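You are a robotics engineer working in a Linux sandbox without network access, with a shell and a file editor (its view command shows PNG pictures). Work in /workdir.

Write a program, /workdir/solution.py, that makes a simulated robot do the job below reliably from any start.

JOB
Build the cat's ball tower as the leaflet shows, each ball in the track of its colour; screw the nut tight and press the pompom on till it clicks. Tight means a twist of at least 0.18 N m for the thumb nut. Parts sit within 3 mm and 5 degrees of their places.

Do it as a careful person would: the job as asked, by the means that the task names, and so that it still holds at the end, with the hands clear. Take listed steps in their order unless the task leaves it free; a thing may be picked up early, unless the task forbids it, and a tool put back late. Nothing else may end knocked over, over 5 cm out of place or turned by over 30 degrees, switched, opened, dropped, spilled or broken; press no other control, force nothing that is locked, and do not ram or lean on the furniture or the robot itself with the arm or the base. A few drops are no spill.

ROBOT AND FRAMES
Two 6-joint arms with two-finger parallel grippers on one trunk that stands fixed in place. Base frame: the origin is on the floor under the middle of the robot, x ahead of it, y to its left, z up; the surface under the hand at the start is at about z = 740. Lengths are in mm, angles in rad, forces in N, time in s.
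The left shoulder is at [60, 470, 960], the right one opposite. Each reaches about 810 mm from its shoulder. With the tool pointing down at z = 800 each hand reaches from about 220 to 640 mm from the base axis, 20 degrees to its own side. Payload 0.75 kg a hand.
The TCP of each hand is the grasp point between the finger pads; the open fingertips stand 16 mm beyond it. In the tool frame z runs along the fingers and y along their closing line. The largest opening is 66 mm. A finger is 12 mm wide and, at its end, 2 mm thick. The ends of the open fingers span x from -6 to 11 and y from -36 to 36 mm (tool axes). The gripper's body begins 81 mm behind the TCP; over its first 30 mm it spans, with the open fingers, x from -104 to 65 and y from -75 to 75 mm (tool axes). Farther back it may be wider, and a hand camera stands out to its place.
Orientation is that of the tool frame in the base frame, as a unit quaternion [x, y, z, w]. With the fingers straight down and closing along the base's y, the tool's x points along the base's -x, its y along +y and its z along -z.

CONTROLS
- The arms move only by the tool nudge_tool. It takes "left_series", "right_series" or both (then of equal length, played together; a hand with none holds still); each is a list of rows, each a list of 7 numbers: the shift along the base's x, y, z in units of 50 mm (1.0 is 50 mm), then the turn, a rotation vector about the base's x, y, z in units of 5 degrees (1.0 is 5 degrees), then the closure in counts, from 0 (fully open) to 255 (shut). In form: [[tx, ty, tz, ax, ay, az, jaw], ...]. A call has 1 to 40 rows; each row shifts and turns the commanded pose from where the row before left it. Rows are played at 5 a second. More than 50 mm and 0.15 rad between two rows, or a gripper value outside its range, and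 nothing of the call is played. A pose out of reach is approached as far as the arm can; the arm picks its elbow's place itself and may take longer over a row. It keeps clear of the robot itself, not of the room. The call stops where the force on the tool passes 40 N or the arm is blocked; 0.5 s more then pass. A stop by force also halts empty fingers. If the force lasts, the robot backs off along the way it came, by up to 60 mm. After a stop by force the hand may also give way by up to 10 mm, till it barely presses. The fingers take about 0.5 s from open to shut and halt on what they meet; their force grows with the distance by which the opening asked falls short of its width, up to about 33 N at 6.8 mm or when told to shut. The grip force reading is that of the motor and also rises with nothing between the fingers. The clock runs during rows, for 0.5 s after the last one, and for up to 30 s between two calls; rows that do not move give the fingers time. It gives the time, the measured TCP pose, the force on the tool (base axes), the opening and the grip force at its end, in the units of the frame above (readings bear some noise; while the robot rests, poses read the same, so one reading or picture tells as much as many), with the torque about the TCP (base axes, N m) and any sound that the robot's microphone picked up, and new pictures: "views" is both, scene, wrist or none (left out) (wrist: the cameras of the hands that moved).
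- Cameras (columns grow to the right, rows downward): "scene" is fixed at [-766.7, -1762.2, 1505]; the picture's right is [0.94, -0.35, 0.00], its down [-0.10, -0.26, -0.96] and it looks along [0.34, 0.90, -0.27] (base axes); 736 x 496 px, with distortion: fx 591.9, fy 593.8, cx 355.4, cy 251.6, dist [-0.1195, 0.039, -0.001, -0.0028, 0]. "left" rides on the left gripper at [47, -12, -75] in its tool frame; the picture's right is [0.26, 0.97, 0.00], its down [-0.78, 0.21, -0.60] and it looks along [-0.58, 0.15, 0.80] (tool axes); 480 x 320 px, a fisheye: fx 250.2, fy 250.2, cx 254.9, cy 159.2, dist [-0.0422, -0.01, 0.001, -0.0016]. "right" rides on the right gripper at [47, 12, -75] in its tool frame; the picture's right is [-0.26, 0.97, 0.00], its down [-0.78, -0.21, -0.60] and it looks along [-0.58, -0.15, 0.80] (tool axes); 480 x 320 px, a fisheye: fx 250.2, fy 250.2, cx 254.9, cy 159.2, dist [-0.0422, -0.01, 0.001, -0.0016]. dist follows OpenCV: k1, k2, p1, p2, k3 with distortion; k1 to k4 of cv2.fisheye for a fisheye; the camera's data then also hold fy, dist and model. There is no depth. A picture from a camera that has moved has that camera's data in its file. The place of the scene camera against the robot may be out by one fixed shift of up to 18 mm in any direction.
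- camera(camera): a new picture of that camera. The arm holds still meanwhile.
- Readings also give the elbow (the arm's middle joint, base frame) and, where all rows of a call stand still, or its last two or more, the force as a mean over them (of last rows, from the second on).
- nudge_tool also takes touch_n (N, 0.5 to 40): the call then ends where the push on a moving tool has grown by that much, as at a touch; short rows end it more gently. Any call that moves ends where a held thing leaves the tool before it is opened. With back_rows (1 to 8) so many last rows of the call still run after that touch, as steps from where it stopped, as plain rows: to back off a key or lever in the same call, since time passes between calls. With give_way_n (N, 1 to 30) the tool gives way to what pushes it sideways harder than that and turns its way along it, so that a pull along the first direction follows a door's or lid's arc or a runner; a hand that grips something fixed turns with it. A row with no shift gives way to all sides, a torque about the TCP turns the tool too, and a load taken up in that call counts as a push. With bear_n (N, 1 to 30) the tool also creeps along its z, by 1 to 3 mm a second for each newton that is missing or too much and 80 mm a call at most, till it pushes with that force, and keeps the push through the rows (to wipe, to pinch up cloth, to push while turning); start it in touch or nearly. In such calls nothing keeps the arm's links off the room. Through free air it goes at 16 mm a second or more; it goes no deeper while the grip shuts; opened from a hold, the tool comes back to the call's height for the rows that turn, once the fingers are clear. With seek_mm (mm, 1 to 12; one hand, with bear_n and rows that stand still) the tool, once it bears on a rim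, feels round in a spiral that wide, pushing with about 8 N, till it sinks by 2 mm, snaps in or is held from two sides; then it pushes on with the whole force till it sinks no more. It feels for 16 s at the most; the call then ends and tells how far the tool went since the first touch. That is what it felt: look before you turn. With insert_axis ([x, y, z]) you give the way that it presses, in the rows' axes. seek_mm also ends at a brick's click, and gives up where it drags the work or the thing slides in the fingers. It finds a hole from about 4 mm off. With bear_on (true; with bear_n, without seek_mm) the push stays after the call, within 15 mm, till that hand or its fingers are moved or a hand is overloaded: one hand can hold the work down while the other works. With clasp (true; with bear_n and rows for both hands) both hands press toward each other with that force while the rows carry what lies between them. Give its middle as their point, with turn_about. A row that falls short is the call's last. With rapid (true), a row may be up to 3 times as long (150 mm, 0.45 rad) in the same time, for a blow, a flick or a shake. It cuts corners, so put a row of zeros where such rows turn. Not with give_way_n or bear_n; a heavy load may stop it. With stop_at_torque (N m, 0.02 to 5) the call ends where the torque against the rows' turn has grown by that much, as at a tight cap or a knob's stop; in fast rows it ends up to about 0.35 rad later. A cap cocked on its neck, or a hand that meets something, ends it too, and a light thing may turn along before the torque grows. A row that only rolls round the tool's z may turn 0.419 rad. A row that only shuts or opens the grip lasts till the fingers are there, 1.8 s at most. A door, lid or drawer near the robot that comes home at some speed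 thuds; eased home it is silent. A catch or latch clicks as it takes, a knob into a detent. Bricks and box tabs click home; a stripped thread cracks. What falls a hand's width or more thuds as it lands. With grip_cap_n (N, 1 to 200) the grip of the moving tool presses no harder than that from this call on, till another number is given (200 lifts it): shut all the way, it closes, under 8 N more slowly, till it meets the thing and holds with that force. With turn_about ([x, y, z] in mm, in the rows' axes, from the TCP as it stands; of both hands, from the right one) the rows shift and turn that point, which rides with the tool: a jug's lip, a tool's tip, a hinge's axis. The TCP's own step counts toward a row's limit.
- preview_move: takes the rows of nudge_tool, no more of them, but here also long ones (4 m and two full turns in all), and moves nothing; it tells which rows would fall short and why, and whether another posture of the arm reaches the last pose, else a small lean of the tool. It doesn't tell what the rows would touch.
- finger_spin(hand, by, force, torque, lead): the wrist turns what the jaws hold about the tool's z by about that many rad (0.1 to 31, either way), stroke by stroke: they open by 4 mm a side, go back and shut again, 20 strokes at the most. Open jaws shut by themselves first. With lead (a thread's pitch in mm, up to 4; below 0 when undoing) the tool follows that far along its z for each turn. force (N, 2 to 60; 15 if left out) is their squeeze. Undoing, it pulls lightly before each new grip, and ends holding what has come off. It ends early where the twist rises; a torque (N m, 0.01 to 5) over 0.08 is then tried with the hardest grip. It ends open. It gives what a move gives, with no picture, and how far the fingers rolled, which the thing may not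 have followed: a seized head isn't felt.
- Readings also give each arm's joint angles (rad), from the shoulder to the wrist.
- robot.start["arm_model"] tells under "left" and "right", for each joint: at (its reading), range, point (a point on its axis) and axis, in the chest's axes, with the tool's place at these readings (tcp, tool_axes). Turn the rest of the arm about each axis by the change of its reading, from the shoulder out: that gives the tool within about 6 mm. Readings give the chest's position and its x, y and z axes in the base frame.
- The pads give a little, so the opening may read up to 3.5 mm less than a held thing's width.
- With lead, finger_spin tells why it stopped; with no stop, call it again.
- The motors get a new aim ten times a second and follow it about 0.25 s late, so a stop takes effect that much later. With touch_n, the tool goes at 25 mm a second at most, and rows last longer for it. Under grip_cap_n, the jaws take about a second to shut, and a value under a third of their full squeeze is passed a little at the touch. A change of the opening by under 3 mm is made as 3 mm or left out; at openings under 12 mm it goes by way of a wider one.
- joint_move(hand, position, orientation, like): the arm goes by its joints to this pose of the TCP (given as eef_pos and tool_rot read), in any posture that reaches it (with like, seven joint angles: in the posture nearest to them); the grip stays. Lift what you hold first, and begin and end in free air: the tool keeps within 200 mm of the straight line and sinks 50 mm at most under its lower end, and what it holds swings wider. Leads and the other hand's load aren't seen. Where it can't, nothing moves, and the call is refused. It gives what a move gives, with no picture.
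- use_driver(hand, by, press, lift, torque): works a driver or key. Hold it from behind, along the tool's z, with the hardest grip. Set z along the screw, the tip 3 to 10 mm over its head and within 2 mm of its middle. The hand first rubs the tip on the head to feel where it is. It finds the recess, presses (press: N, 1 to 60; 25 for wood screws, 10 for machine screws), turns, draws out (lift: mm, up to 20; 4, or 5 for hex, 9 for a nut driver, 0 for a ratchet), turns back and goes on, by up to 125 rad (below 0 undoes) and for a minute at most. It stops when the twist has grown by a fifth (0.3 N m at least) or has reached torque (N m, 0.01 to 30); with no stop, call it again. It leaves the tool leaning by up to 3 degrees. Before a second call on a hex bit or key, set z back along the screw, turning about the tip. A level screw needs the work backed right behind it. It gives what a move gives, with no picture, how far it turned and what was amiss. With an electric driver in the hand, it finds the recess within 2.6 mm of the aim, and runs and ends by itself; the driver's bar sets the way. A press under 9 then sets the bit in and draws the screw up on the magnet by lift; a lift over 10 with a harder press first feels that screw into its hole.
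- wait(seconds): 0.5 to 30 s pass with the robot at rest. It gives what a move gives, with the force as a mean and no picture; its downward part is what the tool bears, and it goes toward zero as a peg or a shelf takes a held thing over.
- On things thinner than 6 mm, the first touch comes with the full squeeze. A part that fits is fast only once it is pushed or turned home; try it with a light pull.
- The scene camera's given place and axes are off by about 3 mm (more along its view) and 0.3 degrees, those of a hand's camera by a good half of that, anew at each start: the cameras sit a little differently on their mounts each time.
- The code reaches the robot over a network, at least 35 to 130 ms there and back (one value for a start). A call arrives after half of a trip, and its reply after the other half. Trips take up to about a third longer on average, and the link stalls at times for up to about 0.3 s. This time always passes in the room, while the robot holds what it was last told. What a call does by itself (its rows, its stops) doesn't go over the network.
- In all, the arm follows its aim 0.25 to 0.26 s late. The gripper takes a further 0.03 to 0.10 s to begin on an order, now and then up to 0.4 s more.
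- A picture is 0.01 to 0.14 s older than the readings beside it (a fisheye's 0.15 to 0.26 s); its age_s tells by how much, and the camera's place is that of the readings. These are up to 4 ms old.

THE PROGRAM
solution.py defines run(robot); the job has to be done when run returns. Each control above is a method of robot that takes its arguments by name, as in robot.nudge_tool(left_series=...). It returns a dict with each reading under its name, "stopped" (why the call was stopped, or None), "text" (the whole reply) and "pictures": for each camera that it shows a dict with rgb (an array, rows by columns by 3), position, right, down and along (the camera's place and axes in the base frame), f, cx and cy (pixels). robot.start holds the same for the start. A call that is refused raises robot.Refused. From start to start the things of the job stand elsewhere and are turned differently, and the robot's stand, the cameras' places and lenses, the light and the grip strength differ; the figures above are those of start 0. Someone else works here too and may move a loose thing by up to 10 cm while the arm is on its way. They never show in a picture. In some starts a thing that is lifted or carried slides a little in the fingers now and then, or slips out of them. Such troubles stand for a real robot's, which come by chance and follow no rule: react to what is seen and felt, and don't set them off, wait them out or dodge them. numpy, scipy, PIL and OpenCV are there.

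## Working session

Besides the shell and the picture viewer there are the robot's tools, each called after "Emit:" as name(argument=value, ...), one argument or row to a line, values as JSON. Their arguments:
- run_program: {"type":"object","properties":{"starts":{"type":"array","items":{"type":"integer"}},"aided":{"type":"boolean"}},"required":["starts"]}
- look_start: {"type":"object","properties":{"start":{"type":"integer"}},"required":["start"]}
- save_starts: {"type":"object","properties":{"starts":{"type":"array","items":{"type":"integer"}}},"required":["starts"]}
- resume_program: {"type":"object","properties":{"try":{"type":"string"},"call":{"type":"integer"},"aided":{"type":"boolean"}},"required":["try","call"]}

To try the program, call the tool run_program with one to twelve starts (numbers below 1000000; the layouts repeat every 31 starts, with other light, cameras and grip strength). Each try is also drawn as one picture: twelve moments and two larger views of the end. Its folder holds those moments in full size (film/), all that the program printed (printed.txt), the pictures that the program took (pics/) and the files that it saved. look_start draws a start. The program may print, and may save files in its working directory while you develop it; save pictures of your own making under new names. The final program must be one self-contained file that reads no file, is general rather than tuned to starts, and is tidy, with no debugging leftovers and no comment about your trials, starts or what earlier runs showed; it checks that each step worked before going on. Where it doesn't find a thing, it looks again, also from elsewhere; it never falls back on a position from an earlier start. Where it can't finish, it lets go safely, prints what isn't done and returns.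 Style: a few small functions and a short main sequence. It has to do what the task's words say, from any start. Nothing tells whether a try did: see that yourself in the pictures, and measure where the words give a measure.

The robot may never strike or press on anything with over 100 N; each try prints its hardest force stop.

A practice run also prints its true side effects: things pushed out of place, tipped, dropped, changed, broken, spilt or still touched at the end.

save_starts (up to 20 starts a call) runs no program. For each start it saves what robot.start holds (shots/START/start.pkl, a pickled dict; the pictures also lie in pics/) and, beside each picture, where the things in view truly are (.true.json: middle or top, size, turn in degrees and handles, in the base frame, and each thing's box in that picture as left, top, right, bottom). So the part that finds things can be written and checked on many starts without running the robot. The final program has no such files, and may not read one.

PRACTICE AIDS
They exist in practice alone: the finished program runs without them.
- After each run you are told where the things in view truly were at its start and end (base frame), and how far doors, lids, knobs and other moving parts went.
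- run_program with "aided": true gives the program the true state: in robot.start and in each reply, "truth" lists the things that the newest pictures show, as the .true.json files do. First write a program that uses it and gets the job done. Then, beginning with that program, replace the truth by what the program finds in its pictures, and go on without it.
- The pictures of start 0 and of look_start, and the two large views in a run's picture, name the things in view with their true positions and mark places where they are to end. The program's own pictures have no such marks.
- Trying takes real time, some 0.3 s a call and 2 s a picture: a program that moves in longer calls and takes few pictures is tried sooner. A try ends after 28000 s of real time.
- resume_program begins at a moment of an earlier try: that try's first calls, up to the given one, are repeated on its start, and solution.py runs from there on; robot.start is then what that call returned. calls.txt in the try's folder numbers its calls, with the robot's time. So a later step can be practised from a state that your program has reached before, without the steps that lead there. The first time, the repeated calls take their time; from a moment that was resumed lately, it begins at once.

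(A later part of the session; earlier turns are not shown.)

View /workdir/tmp/a.png

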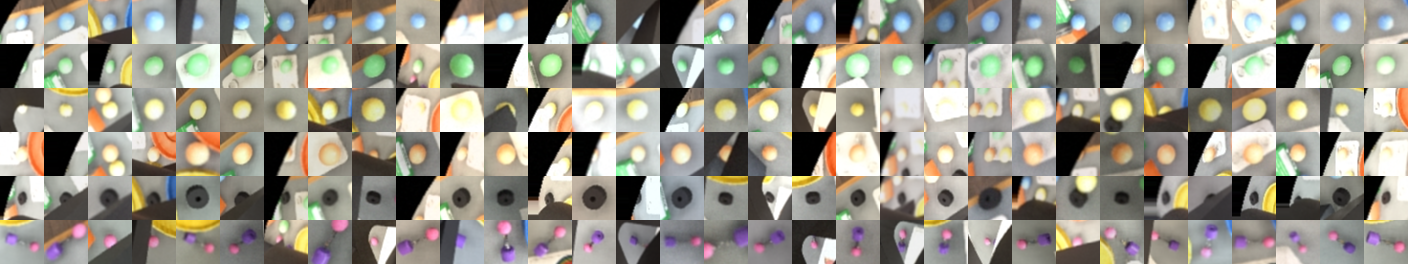

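```bash
cd /workdir; mkdir -p src; cat > src/a_head.py <<'EOF'
"""Builds the cat's ball tower as the leaflet shows.

The hands calibrate themselves on the parts lying on the table. Each part is then
found with a hand camera, gripped with the hand leaning clear of the post, and
carried all the way down to its seat. Lengths are in mm, directions in degrees.
"""
from collections import namedtuple

import cv2
import numpy as np
from scipy.ndimage import map_coordinates
from scipy.optimize import least_squares
from scipy.spatial.transform import Rotation

UP = np.array([0.0, 0.0, 1.0])
TABLE = 740.0
POST_TOP = TABLE + 221.0
TRAVEL = POST_TOP + 32.0
FULL_OPENING = 66.0


class Failed(Exception):
    """A step did not work."""


# ---------------------------------------------------------------- geometry

def about_z(angle):
    c, s = np.cos(angle), np.sin(angle)
    return np.array([[c, -s, 0], [s, c, 0], [0, 0, 1]])


def about_y(angle):
    c, s = np.cos(angle), np.sin(angle)
    return np.array([[c, 0, s], [0, 1, 0], [-s, 0, c]])


def lean(azimuth, tilt):
    """Tool axes with the fingers `tilt` off the vertical toward `azimuth`, the camera on top."""
    return about_z(np.radians(azimuth + 180)) @ about_y(np.radians(180 + tilt))


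def level(azimuth):
    return about_z(np.radians(azimuth))[:, 0]


def bearing(vector):
    return np.degrees(np.arctan2(vector[1], vector[0]))


def unit(vectors):
    return vectors / (np.linalg.norm(vectors, axis=-1, keepdims=True) + 1e-12)


def at_height(point, z):
    return np.array([point[0], point[1], z], float)


def apart(a, b):
    """Distance on the table."""
    return float(np.hypot(a[0] - b[0], a[1] - b[1]))


def turn_between(start, end):
    return Rotation.from_matrix(end @ start.T).as_rotvec()


EOF
cat > src/b_arm.py <<'EOF'
# ---------------------------------------------------------------- arms

class Arm:
    """One arm: its kinematics, their calibration, and moves that make up for joint friction."""

    LOW = np.array([-2.9, -1.6, 0.45, -2.9, 0.27, -2.97])
    HIGH = np.array([2.9, 1.19, 2.9, 2.9, 2.1, 2.97])
    LEVER = np.array([600.0, 600.0, 450.0, 150.0, 200.0, 60.0])

    def __init__(self, robot, side):
        self.robot, self.side = robot, side
        self.sign = 1 if side == "right" else -1
        model = robot.start["arm_model"][side]
        shoulder, elbow, wrist = (np.array(model["point"][i]) for i in (1, 3, 5))
        self.shoulder = shoulder + robot.start["chest position"]
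        self.links = [np.linalg.norm(v) for v in (elbow - shoulder, wrist - elbow, model["tcp"] - wrist)]
        self.crook = np.arccos(unit(elbow - shoulder) @ unit(wrist - elbow)) - model["at"][3]
        self.errors = np.zeros(12)
        self.lag_up = np.array([-3, 4, -3, -6, -4, -9]) / 1000
        self.lag_down = np.array([3, 30, 16, 6, 8, 9]) / 1000
        self.opening_asked = FULL_OPENING
        self.read(robot.start)
        tcp, axes = self.forward(np.delete(model["at"], 2))
        picture = robot.start["pictures"][side]
        self.mount = axes.T @ (picture["position"] - tcp), axes.T @ camera_axes(picture)
        self.aim, self.anchored = self.q.copy(), False

    def forward(self, q):
        swing = about_z(self.sign * q[0])
        forearm = swing @ about_y(q[1] + q[2])
        axes = forearm @ about_z(self.sign * q[3]) @ about_y(q[4]) @ about_z(self.sign * q[5])
        upper = swing @ about_y(q[1] - self.crook)
        return self.shoulder + np.column_stack([upper[:, 2], forearm[:, 2], axes[:, 2]]) @ self.links, axes

    def inverse(self, tcp, axes):
        upper, fore, hand = self.links
        wrist = tcp - hand * axes[:, 2] - self.shoulder
        bend = np.arccos(np.clip((wrist @ wrist - upper ** 2 - fore ** 2) / (2 * upper * fore), -1, 1))
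        swing = np.arctan2(wrist[1], wrist[0])
        lift = (np.arctan2(np.hypot(*wrist[:2]), wrist[2])
                - np.arctan2(fore * np.sin(bend), upper + fore * np.cos(bend)))
        m = (about_z(swing) @ about_y(lift + bend)).T @ axes
        return np.array([self.sign * swing, lift + self.crook, bend - self.crook,
                         self.sign * np.arctan2(m[1, 2], m[0, 2]), np.arccos(np.clip(m[2, 2], -1, 1)),
                         self.sign * np.arctan2(m[2, 1], -m[2, 0])])

    def pose(self, q=None):
        """Where the tool truly is at these joint readings."""
        tcp, axes = self.forward((self.q if q is None else q) + self.errors[:6])
        return tcp + self.errors[6:9], axes

    def joints(self, tcp, axes):
        """The joint readings at which the tool truly has this pose."""
        return self.inverse(tcp - self.errors[6:9], axes) - self.errors[:6]

    def allows(self, q):
        return bool(np.all(q > self.LOW) and np.all(q < self.HIGH))

    def outward(self, point):
        return bearing(point - self.shoulder)

    def read(self, reply):
        self.reply = reply
        self.q = np.delete(reply[self.side + "_joint angles"], 2)
        self.opening = reply[self.side + "_opening"]
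        self.force = np.array(reply[self.side + "_contact_force"])

    def anchor(self):
        """Sets the commanded pose to a known value. Only in free air."""
        self.aim = self.q - (self.lag_up + self.lag_down) / 2
        self.aim[2] = max(self.aim[2], 0.35)
        tcp, axes = self.forward(self.aim)
        self.read(self.robot.joint_move(hand=self.side, position=tcp.tolist(),
                                        orientation=Rotation.from_matrix(axes).as_quat().tolist(),
                                        like=np.insert(self.aim, 2, 0).tolist()))
        self.anchored = True

    def play(self, aims, rest=2, **options):
        """Commands these joint aims, a row each. Tells whether they ran to the end."""
        jaw = float(np.clip(255 * (1 - self.opening_asked / FULL_OPENING), 0, 255))
        rows, (tcp, axes) = [], self.forward(self.aim)
        for aim in aims:
            next_tcp, next_axes = self.forward(aim)
            shift, turn = next_tcp - tcp, turn_between(axes, next_axes)
            parts = int(max(np.linalg.norm(shift) / 48, np.linalg.norm(turn) / 0.145)) + 1
            rows += [[*(shift / 50 / parts).tolist(), *(np.degrees(turn) / 5 / parts).tolist(), jaw]] * parts
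            tcp, axes, self.aim = next_tcp, next_axes, aim
        rows += [[0, 0, 0, 0, 0, 0, jaw]] * rest
        for first in range(0, len(rows), 40):
            self.read(self.robot.nudge_tool(**{self.side + "_series": rows[first:first + 40]}, **options))
            if self.reply["stopped"] or "short by" in self.reply["text"]:
                self.aim, self.anchored = self.q - (self.lag_up + self.lag_down) / 2, False
                return False
        return True

    def follow(self, path, learn=True, **options):
        """Moves through joint readings, leading each joint by the lag it shows in its direction."""
        lag, passed, heading, aims = self.q - self.aim, self.q, np.zeros(6), []
        for q in path:
            moving = np.abs(q - passed) * self.LEVER > 0.25
            heading = np.where(moving, np.sign(q - passed), heading)
            passed = np.where(moving, q, passed)
            lag = np.where(heading > 0, self.lag_up, np.where(heading < 0, self.lag_down, lag))
            aims.append(np.maximum(passed - lag, self.LOW - 0.1))
        whole = self.play(aims, **options)
        if whole and learn:
            lag = np.clip(self.q - self.aim, -0.08, 0.08)
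            self.lag_up = np.where(heading > 0, lag, np.minimum(self.lag_up, lag))
            self.lag_down = np.where(heading < 0, lag, np.maximum(self.lag_down, lag))
        return whole

    def line(self, tcp, axes, step, start=None):
        """Joint readings along the straight line to a pose."""
        start_tcp, start_axes = start or self.pose()
        turn = turn_between(start_axes, axes)
        count = int(max(np.linalg.norm(tcp - start_tcp), 300 * np.linalg.norm(turn)) / step) + 1
        return [self.joints(start_tcp + s * (tcp - start_tcp),
                            Rotation.from_rotvec(s * turn).as_matrix() @ start_axes)
                for s in np.arange(1, count + 1) / count]

    def sweep(self, q, step=30):
        """Joint readings along the straight line in joint space."""
        count = int(np.linalg.norm((q - self.q) * np.maximum(self.LEVER, 230)) / step) + 1
        return list(np.linspace(self.q, q, count + 1)[1:])

    def settle(self, q, within, tries=6):
        """Corrects until the tool is within so many mm of where these readings put it."""
        tcp, axes = self.pose(q)
        for _ in range(tries):
            now, now_axes = self.pose()
            if max(np.linalg.norm(now - tcp), 80 * np.linalg.norm(turn_between(now_axes, axes))) < within:
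                return
            self.follow([q])

    def set_opening(self, opening, rest=4):
        self.opening_asked = opening
        self.play([], rest=rest)


EOF
cat > src/c_view.py <<'EOF'
# ---------------------------------------------------------------- pictures

FINGER = np.array([(-5, 0, 16), (7, 0, 16), (7, 3, 16), (26, 3, -38), (26, 22, -38), (30, 24, -50),
                   (22, 4, -66), (-26, 3, -47), (-22, 4, -66), (22, 26, -66)], float)


def camera_axes(picture):
    axes = np.column_stack([picture["right"], picture["down"], picture["along"]])
    return Rotation.from_matrix(axes).as_matrix()


class View:
    """A hand camera's picture, with the joint readings at which it was taken."""

    def __init__(self, arm, picture=None):
        picture = picture or arm.robot.camera(camera=arm.side)["pictures"][arm.side]
        self.arm, self.rgb = arm, picture["rgb"].astype(np.float32)
        self.focal = np.array([picture["f"], picture["fy"]])
        self.middle = np.array([picture["cx"], picture["cy"]])
        self.lens = np.r_[picture["dist"][::-1], 1.0]
        axes = camera_axes(picture) @ arm.mount[1].T
        self.q = arm.inverse(picture["position"] - axes @ arm.mount[0], axes)
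        self.clear = self.free_of_fingers(arm.opening)

    def camera(self):
        tcp, axes = self.arm.pose(self.q)
        return tcp + axes @ (self.arm.mount[0] + self.arm.errors[9:]), axes @ self.arm.mount[1]

    def through_lens(self, points):
        radius = np.hypot(points[..., :1], points[..., 1:2]) + 1e-9
        angle = np.minimum(np.arctan2(radius, points[..., 2:]), 1.6)
        return self.middle + self.focal * points[..., :2] / radius * angle * np.polyval(self.lens, angle ** 2)

    def pixels(self, points):
        position, axes = self.camera()
        return self.through_lens((points - position) @ axes)

    def free_of_fingers(self, opening):
        height, width = self.rgb.shape[:2]
        clear = np.zeros((height, width), np.uint8)
        cv2.circle(clear, tuple(self.middle.astype(int).tolist()), int(0.98 * self.focal[0]), 1, -1)
        for side in (1, -1):
            corners = (FINGER + [0, opening / 2, 0]) * [1, side, 1]
            points = np.linspace(corners, np.roll(corners, 1, 0), 4).reshape(-1, 3)
            outline = cv2.convexHull(self.through_lens((points - self.arm.mount[0]) @ self.arm.mount[1]).astype(np.int32))
            cv2.fillConvexPoly(clear, outline, 0)
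        return cv2.erode(clear, np.ones((9, 9), np.uint8))


EOF
cat > dev/rec.py <<'EOF'
# ---- development recorder (not part of the final program)
import pickle as _pk, sys as _sys
np.set_printoptions(suppress=True,linewidth=200,precision=2)
_out=open('out.txt','w'); REC=[]
def log(*a): _out.write(' '.join(map(str,a))+'\n'); _out.flush()
class Rec:
    def __init__(s,robot): s._r=robot; s.start=robot.start; s.Refused=robot.Refused; s.n=0; s.truth=robot.start.get('truth'); REC.append(('start',{},robot.start))
    def __getattr__(s,name):
        def call(**kw):
            r=getattr(s._r,name)(**kw); s.n+=1; REC.append((name,kw,r))
            if r.get('truth'): s.truth=r['truth']
            extra=[l for l in r['text'].split('\n') if not l.startswith(('time_s','left_','right_','chest','head','left joints','right joints','taken','truth'))]
            if r['stopped'] or extra: log('   #%d'%s.n,name,r.get('time_s'),r['stopped'],extra)
            return r
        return call
def dump(): _pk.dump(REC,open('rec.pkl','wb'))
def true_at(robot,name,near=None):
    c=[t for t in robot.truth if t['name']==name]
    if not c: return None
    t=min(c,key=lambda t:0 if near is None else apart(t['centre'],near)); return t
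EOF
cat > tmp/exp.py <<'EOF'
def run(robot):
    robot=Rec(robot)
    try:
        L,R=Arm(robot,'left'),Arm(robot,'right')
        B=np.array(true_at(robot,'tower base')['centre'])
        for a in (L,R):
            a.anchor(); a.home=np.array([330,-330*a.sign,1030.])
            q=a.joints(a.home,lean(a.outward(a.home)+180,0)); a.follow(a.sweep(q))
        for a,spots in ((L,[(-130,300,60,35),(10,280,35,45),(-20,150,20,45),(-130,120,45,35),(-150,-30,20,45),(-50,30,15,47)]),
                        (R,[(-130,-380,60,35),(20,-390,35,45),(170,-330,20,45),(20,-190,50,45),(-140,-180,70,30),(-130,0,25,40),(-30,-30,25,45)])):
            for sg in (1,-1):
              for dx,dy,d,t in spots if sg==1 else spots[::-2]:
                p=at_height(B+[dx,dy,0],1005); 
                for k in range(20):
                    q=a.joints(p,lean(a.outward(p)+sg*d,t))
                    if a.allows(q): break
                    p=p-10*level(a.outward(p))
                else: log('skip',q); continue
                a.follow(a.sweep(q)); e0=a.pose()[0]-p; n=robot.n; a.settle(q,0.7); log(a.side,dx,dy,k,e0,a.pose()[0]-p,robot.n-n,(a.lag_up*1000).round(),(a.lag_down*1000).round())
                View(a)
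              q=a.joints(a.home,lean(a.outward(a.home)+180,0)); a.follow(a.sweep(q))
    finally: dump()
EOF
cat src/*.py dev/rec.py tmp/exp.py > solution.py
```

```text
(no output)
```

Emit:
run_program(
  starts=[1,3,8,13,11,14],
  aided=true,
)

```text
start 1: the program ran to its end; ended at 216 s after 137 calls; force stops 0; side effects: none; picture: runs/008_start1/film.png
truly, at the start (base frame, mm): tower base middle [488.0, -32.0, 850.0], turned -90.0 degrees; blue ball middle [487.0, -185.0, 756.0], turned 74.0 degrees; tower spacer middle [367.0, 288.0, 751.0], turned 171.0 degrees; green track middle [500.0, 262.0, 750.0], turned -90.0 degrees; green ball middle [476.0, -437.0, 756.0], turned 14.0 degrees; tower spacer middle [337.0, -23.0, 751.0], turned 167.0 degrees; yellow track middle [525.0, -307.0, 750.0], turned -90.0 degrees; yellow ball middle [427.0, -460.0, 756.0], turned 145.0 degrees; tower spacer middle [315.0, 356.0, 751.0], turned -124.0 degrees; orange track middle [372.0, -208.0, 750.0], turned -90.0 degrees; orange ball middle [393.0, -456.0, 756.0], turned -139.0 degrees; tower spacer middle [467.0, 127.0, 751.0], turned -47.0 degrees; tower roof middle [350.0, 137.0, 749.0], turned -91.0 degrees; thumb nut middle [574.0, -459.0, 747.0], turned -82.0 degrees; pompom teaser middle [668.0, -316.0, 752.0], turned 49.0 degrees; ball stand middle [338.0, -357.0, 744.0], turned -90.0 degrees
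truly, at the end (base frame, mm): tower base middle [488.0, -32.0, 850.0], turned -90.0 degrees; blue ball middle [487.0, -185.0, 756.0], turned 74.0 degrees; tower spacer middle [367.0, 288.0, 751.0], turned 171.0 degrees; green track middle [500.0, 262.0, 750.0], turned -90.0 degrees; green ball middle [476.0, -437.0, 756.0], turned 14.0 degrees; tower spacer middle [337.0, -23.0, 751.0], turned 167.0 degrees; yellow track middle [525.0, -307.0, 750.0], turned -90.0 degrees; yellow ball middle [427.0, -460.0, 756.0], turned 145.0 degrees; tower spacer middle [315.0, 356.0, 751.0], turned -124.0 degrees; orange track middle [372.0, -208.0, 750.0], turned -90.0 degrees; orange ball middle [393.0, -456.0, 756.0], turned -139.0 degrees; tower spacer middle [467.0, 127.0, 751.0], turned -47.0 degrees; tower roof middle [350.0, 137.0, 749.0], turned -91.0 degrees; thumb nut middle [574.0, -459.0, 747.0], turned -82.0 degrees; pompom teaser middle [668.0, -316.0, 752.0], turned 49.0 degrees; ball stand middle [338.0, -357.0, 744.0], turned -90.0 degrees

start 3: the program ran to its end; ended at 191 s after 123 calls; force stops 0; side effects: none; picture: runs/008_start3/film.png
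truly, at the start (base frame, mm): tower base middle [488.0, -83.0, 850.0], turned -90.0 degrees; blue ball middle [671.0, -505.0, 756.0], turned -118.0 degrees; tower spacer middle [334.0, 189.0, 751.0], turned -115.0 degrees; green track middle [490.0, 226.0, 750.0], turned -85.0 degrees; green ball middle [330.0, -426.0, 760.0], turned 31.0 degrees; tower spacer middle [347.0, 302.0, 751.0], turned 82.0 degrees; yellow track middle [525.0, -358.0, 750.0], turned -90.0 degrees; yellow ball middle [592.0, -493.0, 756.0], turned -61.0 degrees; tower spacer middle [517.0, 69.0, 751.0], turned 52.0 degrees; orange track middle [363.0, -270.0, 750.0], turned -91.0 degrees; orange ball middle [300.0, -510.0, 756.0], turned -164.0 degrees; tower spacer middle [580.0, 71.0, 751.0], turned -168.0 degrees; tower roof middle [360.0, 77.0, 749.0], turned -90.0 degrees; thumb nut middle [511.0, -241.0, 747.0], turned -170.0 degrees; pompom teaser middle [502.0, -525.0, 752.0], turned 174.0 degrees; ball stand middle [358.0, -418.0, 744.0], turned -90.0 degrees
truly, at the end (base frame, mm): tower base middle [488.0, -83.0, 850.0], turned -90.0 degrees; blue ball middle [671.0, -505.0, 756.0], turned -118.0 degrees; tower spacer middle [334.0, 189.0, 751.0], turned -115.0 degrees; green track middle [490.0, 226.0, 750.0], turned -85.0 degrees; green ball middle [330.0, -426.0, 760.0], turned 31.0 degrees; tower spacer middle [347.0, 302.0, 751.0], turned 82.0 degrees; yellow track middle [525.0, -358.0, 750.0], turned -90.0 degrees; yellow ball middle [592.0, -493.0, 756.0], turned -61.0 degrees; tower spacer middle [517.0, 69.0, 751.0], turned 52.0 degrees; orange track middle [363.0, -270.0, 750.0], turned -91.0 degrees; orange ball middle [300.0, -510.0, 756.0], turned -164.0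 degrees; tower spacer middle [580.0, 71.0, 751.0], turned -168.0 degrees; tower roof middle [360.0, 77.0, 749.0], turned -90.0 degrees; thumb nut middle [511.0, -241.0, 747.0], turned -170.0 degrees; pompom teaser middle [502.0, -525.0, 752.0], turned 174.0 degrees; ball stand middle [358.0, -418.0, 744.0], turned -90.0 degrees

start 8: the program ran to its end; ended at 198 s after 130 calls; force stops 0; side effects: none; picture: runs/008_start8/film.png
truly, at the start (base frame, mm): tower base middle [488.0, -82.0, 850.0], turned -90.0 degrees; blue ball middle [352.0, -493.0, 756.0], turned -163.0 degrees; tower spacer middle [358.0, 237.0, 751.0], turned -173.0 degrees; green track middle [500.0, 212.0, 750.0], turned -90.0 degrees; green ball middle [519.0, -232.0, 756.0], turned -120.0 degrees; tower spacer middle [299.0, 232.0, 751.0], turned -69.0 degrees; yellow track middle [525.0, -357.0, 750.0], turned -90.0 degrees; yellow ball middle [548.0, -486.0, 756.0], turned 124.0 degrees; tower spacer middle [323.0, -49.0, 751.0], turned -72.0 degrees; orange track middle [372.0, -258.0, 750.0], turned -90.0 degrees; orange ball middle [365.0, -433.0, 760.0], turned -66.0 degrees; tower spacer middle [362.0, 318.0, 751.0], turned 82.0 degrees; tower roof middle [335.0, 86.0, 749.0], turned -90.0 degrees; thumb nut middle [765.0, -369.0, 747.0], turned 42.0 degrees; pompom teaser middle [455.0, -463.0, 752.0], turned 127.0 degrees; ball stand middle [357.0, -404.0, 744.0], turned -90.0 degrees
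truly, at the end (base frame, mm): tower base middle [488.0, -82.0, 850.0], turned -90.0 degrees; blue ball middle [352.0, -493.0, 756.0], turned -163.0 degrees; tower spacer middle [358.0, 237.0, 751.0], turned -173.0 degrees; green track middle [500.0, 212.0, 750.0], turned -90.0 degrees; green ball middle [519.0, -232.0, 756.0], turned -120.0 degrees; tower spacer middle [299.0, 232.0, 751.0], turned -69.0 degrees; yellow track middle [525.0, -357.0, 750.0], turned -90.0 degrees; yellow ball middle [548.0, -486.0, 756.0], turned 124.0 degrees; tower spacer middle [323.0, -49.0, 751.0], turned -72.0 degrees; orange track middle [372.0, -258.0, 750.0], turned -90.0 degrees; orange ball middle [365.0, -433.0, 760.0], turned -66.0 degrees; tower spacer middle [362.0, 318.0, 751.0], turned 82.0 degrees; tower roof middle [335.0, 86.0, 749.0], turned -90.0 degrees; thumb nut middle [765.0, -369.0, 747.0], turned 42.0 degrees; pompom teaser middle [455.0, -463.0, 752.0], turned 127.0 degrees; ball stand middle [357.0, -404.0, 744.0], turned -90.0 degrees

start 13: the program ran to its end; ended at 222 s after 136 calls; force stops 0; side effects: none; picture: runs/008_start13/film.png
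truly, at the start (base frame, mm): tower base middle [588.0, -82.0, 850.0], turned -90.0 degrees; blue ball middle [531.0, -480.0, 756.0], turned 145.0 degrees; tower spacer middle [431.0, -24.0, 751.0], turned -100.0 degrees; green track middle [614.0, 273.0, 750.0], turned -7.0 degrees; green ball middle [388.0, -360.0, 756.0], turned -173.0 degrees; tower spacer middle [414.0, 218.0, 751.0], turned -14.0 degrees; yellow track middle [625.0, -357.0, 750.0], turned -90.0 degrees; yellow ball middle [389.0, -497.0, 756.0], turned -177.0 degrees; tower spacer middle [419.0, -86.0, 751.0], turned -88.0 degrees; orange track middle [472.0, -258.0, 750.0], turned -90.0 degrees; orange ball middle [692.0, -495.0, 756.0], turned 87.0 degrees; tower spacer middle [576.0, 102.0, 751.0], turned -112.0 degrees; tower roof middle [460.0, 77.0, 749.0], turned -90.0 degrees; thumb nut middle [768.0, -353.0, 747.0], turned -106.0 degrees; pompom teaser middle [597.0, -220.0, 752.0], turned 176.0 degrees; ball stand middle [458.0, -417.0, 744.0], turned -90.0 degrees
truly, at the end (base frame, mm): tower base middle [588.0, -82.0, 850.0], turned -90.0 degrees; blue ball middle [531.0, -480.0, 756.0], turned 145.0 degrees; tower spacer middle [431.0, -24.0, 751.0], turned -100.0 degrees; green track middle [614.0, 273.0, 750.0], turned -7.0 degrees; green ball middle [388.0, -360.0, 756.0], turned -173.0 degrees; tower spacer middle [414.0, 218.0, 751.0], turned -14.0 degrees; yellow track middle [625.0, -357.0, 750.0], turned -90.0 degrees; yellow ball middle [389.0, -497.0, 756.0], turned -177.0 degrees; tower spacer middle [419.0, -86.0, 751.0], turned -88.0 degrees; orange track middle [472.0, -258.0, 750.0], turned -90.0 degrees; orange ball middle [692.0, -495.0, 756.0], turned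 87.0 degrees; tower spacer middle [576.0, 102.0, 751.0], turned -112.0 degrees; tower roof middle [460.0, 77.0, 749.0], turned -90.0 degrees; thumb nut middle [768.0, -353.0, 747.0], turned -106.0 degrees; pompom teaser middle [597.0, -220.0, 752.0], turned 176.0 degrees; ball stand middle [458.0, -417.0, 744.0], turned -90.0 degrees

start 11: the program ran to its end; ended at 233 s after 149 calls; force stops 0; side effects: none; picture: runs/008_start11/film.png
truly, at the start (base frame, mm): tower base middle [488.0, -132.0, 850.0], turned -90.0 degrees; blue ball middle [273.0, -487.0, 756.0], turned 164.0 degrees; tower spacer middle [343.0, 177.0, 751.0], turned -73.0 degrees; green track middle [490.0, 177.0, 750.0], turned -86.0 degrees; green ball middle [684.0, -416.0, 756.0], turned -1.0 degrees; tower spacer middle [493.0, 28.0, 751.0], turned -159.0 degrees; yellow track middle [525.0, -407.0, 750.0], turned -90.0 degrees; yellow ball middle [273.0, -429.0, 756.0], turned -47.0 degrees; tower spacer middle [305.0, -105.0, 751.0], turned -157.0 degrees; orange track middle [372.0, -308.0, 750.0], turned -90.0 degrees; orange ball middle [455.0, -559.0, 756.0], turned 70.0 degrees; tower spacer middle [560.0, 26.0, 751.0], turned -110.0 degrees; tower roof middle [360.0, 27.0, 749.0], turned -90.0 degrees; thumb nut middle [366.0, -568.0, 747.0], turned -102.0 degrees; pompom teaser middle [585.0, -558.0, 752.0], turned -126.0 degrees; ball stand middle [358.0, -467.0, 744.0], turned -90.0 degrees
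truly, at the end (base frame, mm): tower base middle [488.0, -132.0, 850.0], turned -90.0 degrees; blue ball middle [273.0, -487.0, 756.0], turned 164.0 degrees; tower spacer middle [343.0, 177.0, 751.0], turned -73.0 degrees; green track middle [490.0, 177.0, 750.0], turned -86.0 degrees; green ball middle [684.0, -416.0, 756.0], turned -1.0 degrees; tower spacer middle [493.0, 28.0, 751.0], turned -159.0 degrees; yellow track middle [525.0, -407.0, 750.0], turned -90.0 degrees; yellow ball middle [273.0, -429.0, 756.0], turned -47.0 degrees; tower spacer middle [305.0, -105.0, 751.0], turned -157.0 degrees; orange track middle [372.0, -308.0, 750.0], turned -90.0 degrees; orange ball middle [455.0, -559.0, 756.0], turned 70.0 degrees; tower spacer middle [560.0, 26.0, 751.0], turned -110.0 degrees; tower roof middle [360.0, 27.0, 749.0], turned -90.0 degrees; thumb nut middle [366.0, -568.0, 747.0], turned -102.0 degrees; pompom teaser middle [585.0, -558.0, 752.0], turned -126.0 degrees; ball stand middle [358.0, -467.0, 744.0], turned -90.0 degrees

start 14: the program ran to its end; ended at 217 s after 140 calls; force stops 0; side effects: none; picture: runs/008_start14/film.png
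truly, at the start (base frame, mm): tower base middle [488.0, -33.0, 850.0], turned -90.0 degrees; blue ball middle [546.0, -456.0, 756.0], turned -117.0 degrees; tower spacer middle [291.0, 311.0, 751.0], turned -153.0 degrees; green track middle [560.0, 296.0, 750.0], turned -82.0 degrees; green ball middle [480.0, -470.0, 756.0], turned -32.0 degrees; tower spacer middle [380.0, 291.0, 751.0], turned 62.0 degrees; yellow track middle [525.0, -308.0, 750.0], turned -90.0 degrees; yellow ball middle [710.0, -307.0, 756.0], turned -127.0 degrees; tower spacer middle [313.0, -75.0, 751.0], turned 178.0 degrees; orange track middle [354.0, -220.0, 750.0], turned -89.0 degrees; orange ball middle [351.0, -346.0, 760.0], turned 161.0 degrees; tower spacer middle [331.0, 375.0, 751.0], turned -50.0 degrees; tower roof middle [345.0, 146.0, 749.0], turned -94.0 degrees; thumb nut middle [304.0, -455.0, 747.0], turned -89.0 degrees; pompom teaser middle [577.0, -180.0, 752.0], turned 127.0 degrees; ball stand middle [358.0, -368.0, 744.0], turned -90.0 degrees
truly, at the end (base frame, mm): tower base middle [488.0, -33.0, 850.0], turned -90.0 degrees; blue ball middle [546.0, -456.0, 756.0], turned -117.0 degrees; tower spacer middle [291.0, 311.0, 751.0], turned -153.0 degrees; green track middle [560.0, 296.0, 750.0], turned -82.0 degrees; green ball middle [480.0, -470.0, 756.0], turned -32.0 degrees; tower spacer middle [380.0, 291.0, 751.0], turned 62.0 degrees; yellow track middle [525.0, -308.0, 750.0], turned -90.0 degrees; yellow ball middle [710.0, -307.0, 756.0], turned -127.0 degrees; tower spacer middle [313.0, -75.0, 751.0], turned 178.0 degrees; orange track middle [354.0, -220.0, 750.0], turned -89.0 degrees; orange ball middle [351.0, -346.0, 760.0], turned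 161.0 degrees; tower spacer middle [331.0, 375.0, 751.0], turned -50.0 degrees; tower roof middle [345.0, 146.0, 749.0], turned -94.0 degrees; thumb nut middle [304.0, -455.0, 747.0], turned -89.0 degrees; pompom teaser middle [577.0, -180.0, 752.0], turned 127.0 degrees; ball stand middle [358.0, -368.0, 744.0], turned -90.0 degrees
```

```bash
cd /workdir && wc -l src/*.py dev/*.py tmp/*.py && cat src/a_head.py src/b_arm.py src/c_view.py
```

```text
   67 src/a_head.py
  139 src/b_arm.py
   49 src/c_view.py
   66 dev/base0.py
   27 dev/cam0.py
   10 dev/mont.py
   20 dev/rec.py
   33 tmp/ba.py
   38 tmp/cal.py
   26 tmp/col.py
   22 tmp/exp.py
   19 tmp/g.py
   10 tmp/k.py
  526 total
"""Builds the cat's ball tower as the leaflet shows.

The hands calibrate themselves on the parts lying on the table. Each part is then
found with a hand camera, gripped with the hand leaning clear of the post, and
carried all the way down to its seat. Lengths are in mm, directions in degrees.
"""
from collections import namedtuple

import cv2
import numpy as np
from scipy.ndimage import map_coordinates
from scipy.optimize import least_squares
from scipy.spatial.transform import Rotation

UP = np.array([0.0, 0.0, 1.0])
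TABLE = 740.0
POST_TOP = TABLE + 221.0
TRAVEL = POST_TOP + 32.0
FULL_OPENING = 66.0


class Failed(Exception):
    """A step did not work."""


# ---------------------------------------------------------------- geometry

def about_z(angle):
    c, s = np.cos(angle), np.sin(angle)
    return np.array([[c, -s, 0], [s, c, 0], [0, 0, 1]])


def about_y(angle):
    c, s = np.cos(angle), np.sin(angle)
    return np.array([[c, 0, s], [0, 1, 0], [-s, 0, c]])


def lean(azimuth, tilt):
    """Tool axes with the fingers `tilt` off the vertical toward `azimuth`, the camera on top."""
    return about_z(np.radians(azimuth + 180)) @ about_y(np.radians(180 + tilt))


def level(azimuth):
    return about_z(np.radians(azimuth))[:, 0]


def bearing(vector):
    return np.degrees(np.arctan2(vector[1], vector[0]))


def unit(vectors):
    return vectors / (np.linalg.norm(vectors, axis=-1, keepdims=True) + 1e-12)


def at_height(point, z):
    return np.array([point[0], point[1], z], float)


def apart(a, b):
    """Distance on the table."""
    return float(np.hypot(a[0] - b[0], a[1] - b[1]))


def turn_between(start, end):
    return Rotation.from_matrix(end @ start.T).as_rotvec()


# ---------------------------------------------------------------- arms

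class Arm:
    """One arm: its kinematics, their calibration, and moves that make up for joint friction."""

    LOW = np.array([-2.9, -1.6, 0.45, -2.9, 0.27, -2.97])
    HIGH = np.array([2.9, 1.19, 2.9, 2.9, 2.1, 2.97])
    LEVER = np.array([600.0, 600.0, 450.0, 150.0, 200.0, 60.0])

    def __init__(self, robot, side):
        self.robot, self.side = robot, side
        self.sign = 1 if side == "right" else -1
        model = robot.start["arm_model"][side]
        shoulder, elbow, wrist = (np.array(model["point"][i]) for i in (1, 3, 5))
        self.shoulder = shoulder + robot.start["chest position"]
        self.links = [np.linalg.norm(v) for v in (elbow - shoulder, wrist - elbow, model["tcp"] - wrist)]
        self.crook = np.arccos(unit(elbow - shoulder) @ unit(wrist - elbow)) - model["at"][3]
        self.errors = np.zeros(12)
        self.lag_up = np.array([-3, 4, -3, -6, -4, -9]) / 1000
        self.lag_down = np.array([3, 30, 16, 6, 8, 9]) / 1000
        self.opening_asked = FULL_OPENING
        self.read(robot.start)
        tcp, axes = self.forward(np.delete(model["at"], 2))
        picture = robot.start["pictures"][side]
        self.mount = axes.T @ (picture["position"] - tcp), axes.T @ camera_axes(picture)
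        self.aim, self.anchored = self.q.copy(), False

    def forward(self, q):
        swing = about_z(self.sign * q[0])
        forearm = swing @ about_y(q[1] + q[2])
        axes = forearm @ about_z(self.sign * q[3]) @ about_y(q[4]) @ about_z(self.sign * q[5])
        upper = swing @ about_y(q[1] - self.crook)
        return self.shoulder + np.column_stack([upper[:, 2], forearm[:, 2], axes[:, 2]]) @ self.links, axes

    def inverse(self, tcp, axes):
        upper, fore, hand = self.links
        wrist = tcp - hand * axes[:, 2] - self.shoulder
        bend = np.arccos(np.clip((wrist @ wrist - upper ** 2 - fore ** 2) / (2 * upper * fore), -1, 1))
        swing = np.arctan2(wrist[1], wrist[0])
        lift = (np.arctan2(np.hypot(*wrist[:2]), wrist[2])
                - np.arctan2(fore * np.sin(bend), upper + fore * np.cos(bend)))
        m = (about_z(swing) @ about_y(lift + bend)).T @ axes
        return np.array([self.sign * swing, lift + self.crook, bend - self.crook,
                         self.sign * np.arctan2(m[1, 2], m[0, 2]), np.arccos(np.clip(m[2, 2], -1, 1)),
                         self.sign * np.arctan2(m[2, 1], -m[2, 0])])

    def pose(self, q=None):
        """Where the tool truly is at these joint readings."""
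        tcp, axes = self.forward((self.q if q is None else q) + self.errors[:6])
        return tcp + self.errors[6:9], axes

    def joints(self, tcp, axes):
        """The joint readings at which the tool truly has this pose."""
        return self.inverse(tcp - self.errors[6:9], axes) - self.errors[:6]

    def allows(self, q):
        return bool(np.all(q > self.LOW) and np.all(q < self.HIGH))

    def outward(self, point):
        return bearing(point - self.shoulder)

    def read(self, reply):
        self.reply = reply
        self.q = np.delete(reply[self.side + "_joint angles"], 2)
        self.opening = reply[self.side + "_opening"]
        self.force = np.array(reply[self.side + "_contact_force"])

    def anchor(self):
        """Sets the commanded pose to a known value. Only in free air."""
        self.aim = self.q - (self.lag_up + self.lag_down) / 2
        self.aim[2] = max(self.aim[2], 0.35)
        tcp, axes = self.forward(self.aim)
        self.read(self.robot.joint_move(hand=self.side, position=tcp.tolist(),
                                        orientation=Rotation.from_matrix(axes).as_quat().tolist(),
                                        like=np.insert(self.aim, 2, 0).tolist()))
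        self.anchored = True

    def play(self, aims, rest=2, **options):
        """Commands these joint aims, a row each. Tells whether they ran to the end."""
        jaw = float(np.clip(255 * (1 - self.opening_asked / FULL_OPENING), 0, 255))
        rows, (tcp, axes) = [], self.forward(self.aim)
        for aim in aims:
            next_tcp, next_axes = self.forward(aim)
            shift, turn = next_tcp - tcp, turn_between(axes, next_axes)
            parts = int(max(np.linalg.norm(shift) / 48, np.linalg.norm(turn) / 0.145)) + 1
            rows += [[*(shift / 50 / parts).tolist(), *(np.degrees(turn) / 5 / parts).tolist(), jaw]] * parts
            tcp, axes, self.aim = next_tcp, next_axes, aim
        rows += [[0, 0, 0, 0, 0, 0, jaw]] * rest
        for first in range(0, len(rows), 40):
            self.read(self.robot.nudge_tool(**{self.side + "_series": rows[first:first + 40]}, **options))
            if self.reply["stopped"] or "short by" in self.reply["text"]:
                self.aim, self.anchored = self.q - (self.lag_up + self.lag_down) / 2, False
                return False
        return True

    def follow(self, path, learn=True, **options):
        """Moves through joint readings, leading each joint by the lag it shows in its direction."""
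        lag, passed, heading, aims = self.q - self.aim, self.q, np.zeros(6), []
        for q in path:
            moving = np.abs(q - passed) * self.LEVER > 0.25
            heading = np.where(moving, np.sign(q - passed), heading)
            passed = np.where(moving, q, passed)
            lag = np.where(heading > 0, self.lag_up, np.where(heading < 0, self.lag_down, lag))
            aims.append(np.maximum(passed - lag, self.LOW - 0.1))
        whole = self.play(aims, **options)
        if whole and learn:
            lag = np.clip(self.q - self.aim, -0.08, 0.08)
            self.lag_up = np.where(heading > 0, lag, np.minimum(self.lag_up, lag))
            self.lag_down = np.where(heading < 0, lag, np.maximum(self.lag_down, lag))
        return whole

    def line(self, tcp, axes, step, start=None):
        """Joint readings along the straight line to a pose."""
        start_tcp, start_axes = start or self.pose()
        turn = turn_between(start_axes, axes)
        count = int(max(np.linalg.norm(tcp - start_tcp), 300 * np.linalg.norm(turn)) / step) + 1
        return [self.joints(start_tcp + s * (tcp - start_tcp),
                            Rotation.from_rotvec(s * turn).as_matrix() @ start_axes)
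                for s in np.arange(1, count + 1) / count]

    def sweep(self, q, step=30):
        """Joint readings along the straight line in joint space."""
        count = int(np.linalg.norm((q - self.q) * np.maximum(self.LEVER, 230)) / step) + 1
        return list(np.linspace(self.q, q, count + 1)[1:])

    def settle(self, q, within, tries=6):
        """Corrects until the tool is within so many mm of where these readings put it."""
        tcp, axes = self.pose(q)
        for _ in range(tries):
            now, now_axes = self.pose()
            if max(np.linalg.norm(now - tcp), 80 * np.linalg.norm(turn_between(now_axes, axes))) < within:
                return
            self.follow([q])

    def set_opening(self, opening, rest=4):
        self.opening_asked = opening
        self.play([], rest=rest)


# ---------------------------------------------------------------- pictures

FINGER = np.array([(-5, 0, 16), (7, 0, 16), (7, 3, 16), (26, 3, -38), (26, 22, -38), (30, 24, -50),
                   (22, 4, -66), (-26, 3, -47), (-22, 4, -66), (22, 26, -66)], float)


def camera_axes(picture):
    axes = np.column_stack([picture["right"], picture["down"], picture["along"]])
    return Rotation.from_matrix(axes).as_matrix()


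class View:
    """A hand camera's picture, with the joint readings at which it was taken."""

    def __init__(self, arm, picture=None):
        picture = picture or arm.robot.camera(camera=arm.side)["pictures"][arm.side]
        self.arm, self.rgb = arm, picture["rgb"].astype(np.float32)
        self.focal = np.array([picture["f"], picture["fy"]])
        self.middle = np.array([picture["cx"], picture["cy"]])
        self.lens = np.r_[picture["dist"][::-1], 1.0]
        axes = camera_axes(picture) @ arm.mount[1].T
        self.q = arm.inverse(picture["position"] - axes @ arm.mount[0], axes)
        self.clear = self.free_of_fingers(arm.opening)

    def camera(self):
        tcp, axes = self.arm.pose(self.q)
        return tcp + axes @ (self.arm.mount[0] + self.arm.errors[9:]), axes @ self.arm.mount[1]

    def through_lens(self, points):
        radius = np.hypot(points[..., :1], points[..., 1:2]) + 1e-9
        angle = np.minimum(np.arctan2(radius, points[..., 2:]), 1.6)
        return self.middle + self.focal * points[..., :2] / radius * angle * np.polyval(self.lens, angle ** 2)

    def pixels(self, points):
        position, axes = self.camera()
        return self.through_lens((points - position) @ axes)

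    def free_of_fingers(self, opening):
        height, width = self.rgb.shape[:2]
        clear = np.zeros((height, width), np.uint8)
        cv2.circle(clear, tuple(self.middle.astype(int).tolist()), int(0.98 * self.focal[0]), 1, -1)
        for side in (1, -1):
            corners = (FINGER + [0, opening / 2, 0]) * [1, side, 1]
            points = np.linspace(corners, np.roll(corners, 1, 0), 4).reshape(-1, 3)
            outline = cv2.convexHull(self.through_lens((points - self.arm.mount[0]) @ self.arm.mount[1]).astype(np.int32))
            cv2.fillConvexPoly(clear, outline, 0)
        return cv2.erode(clear, np.ones((9, 9), np.uint8))
```

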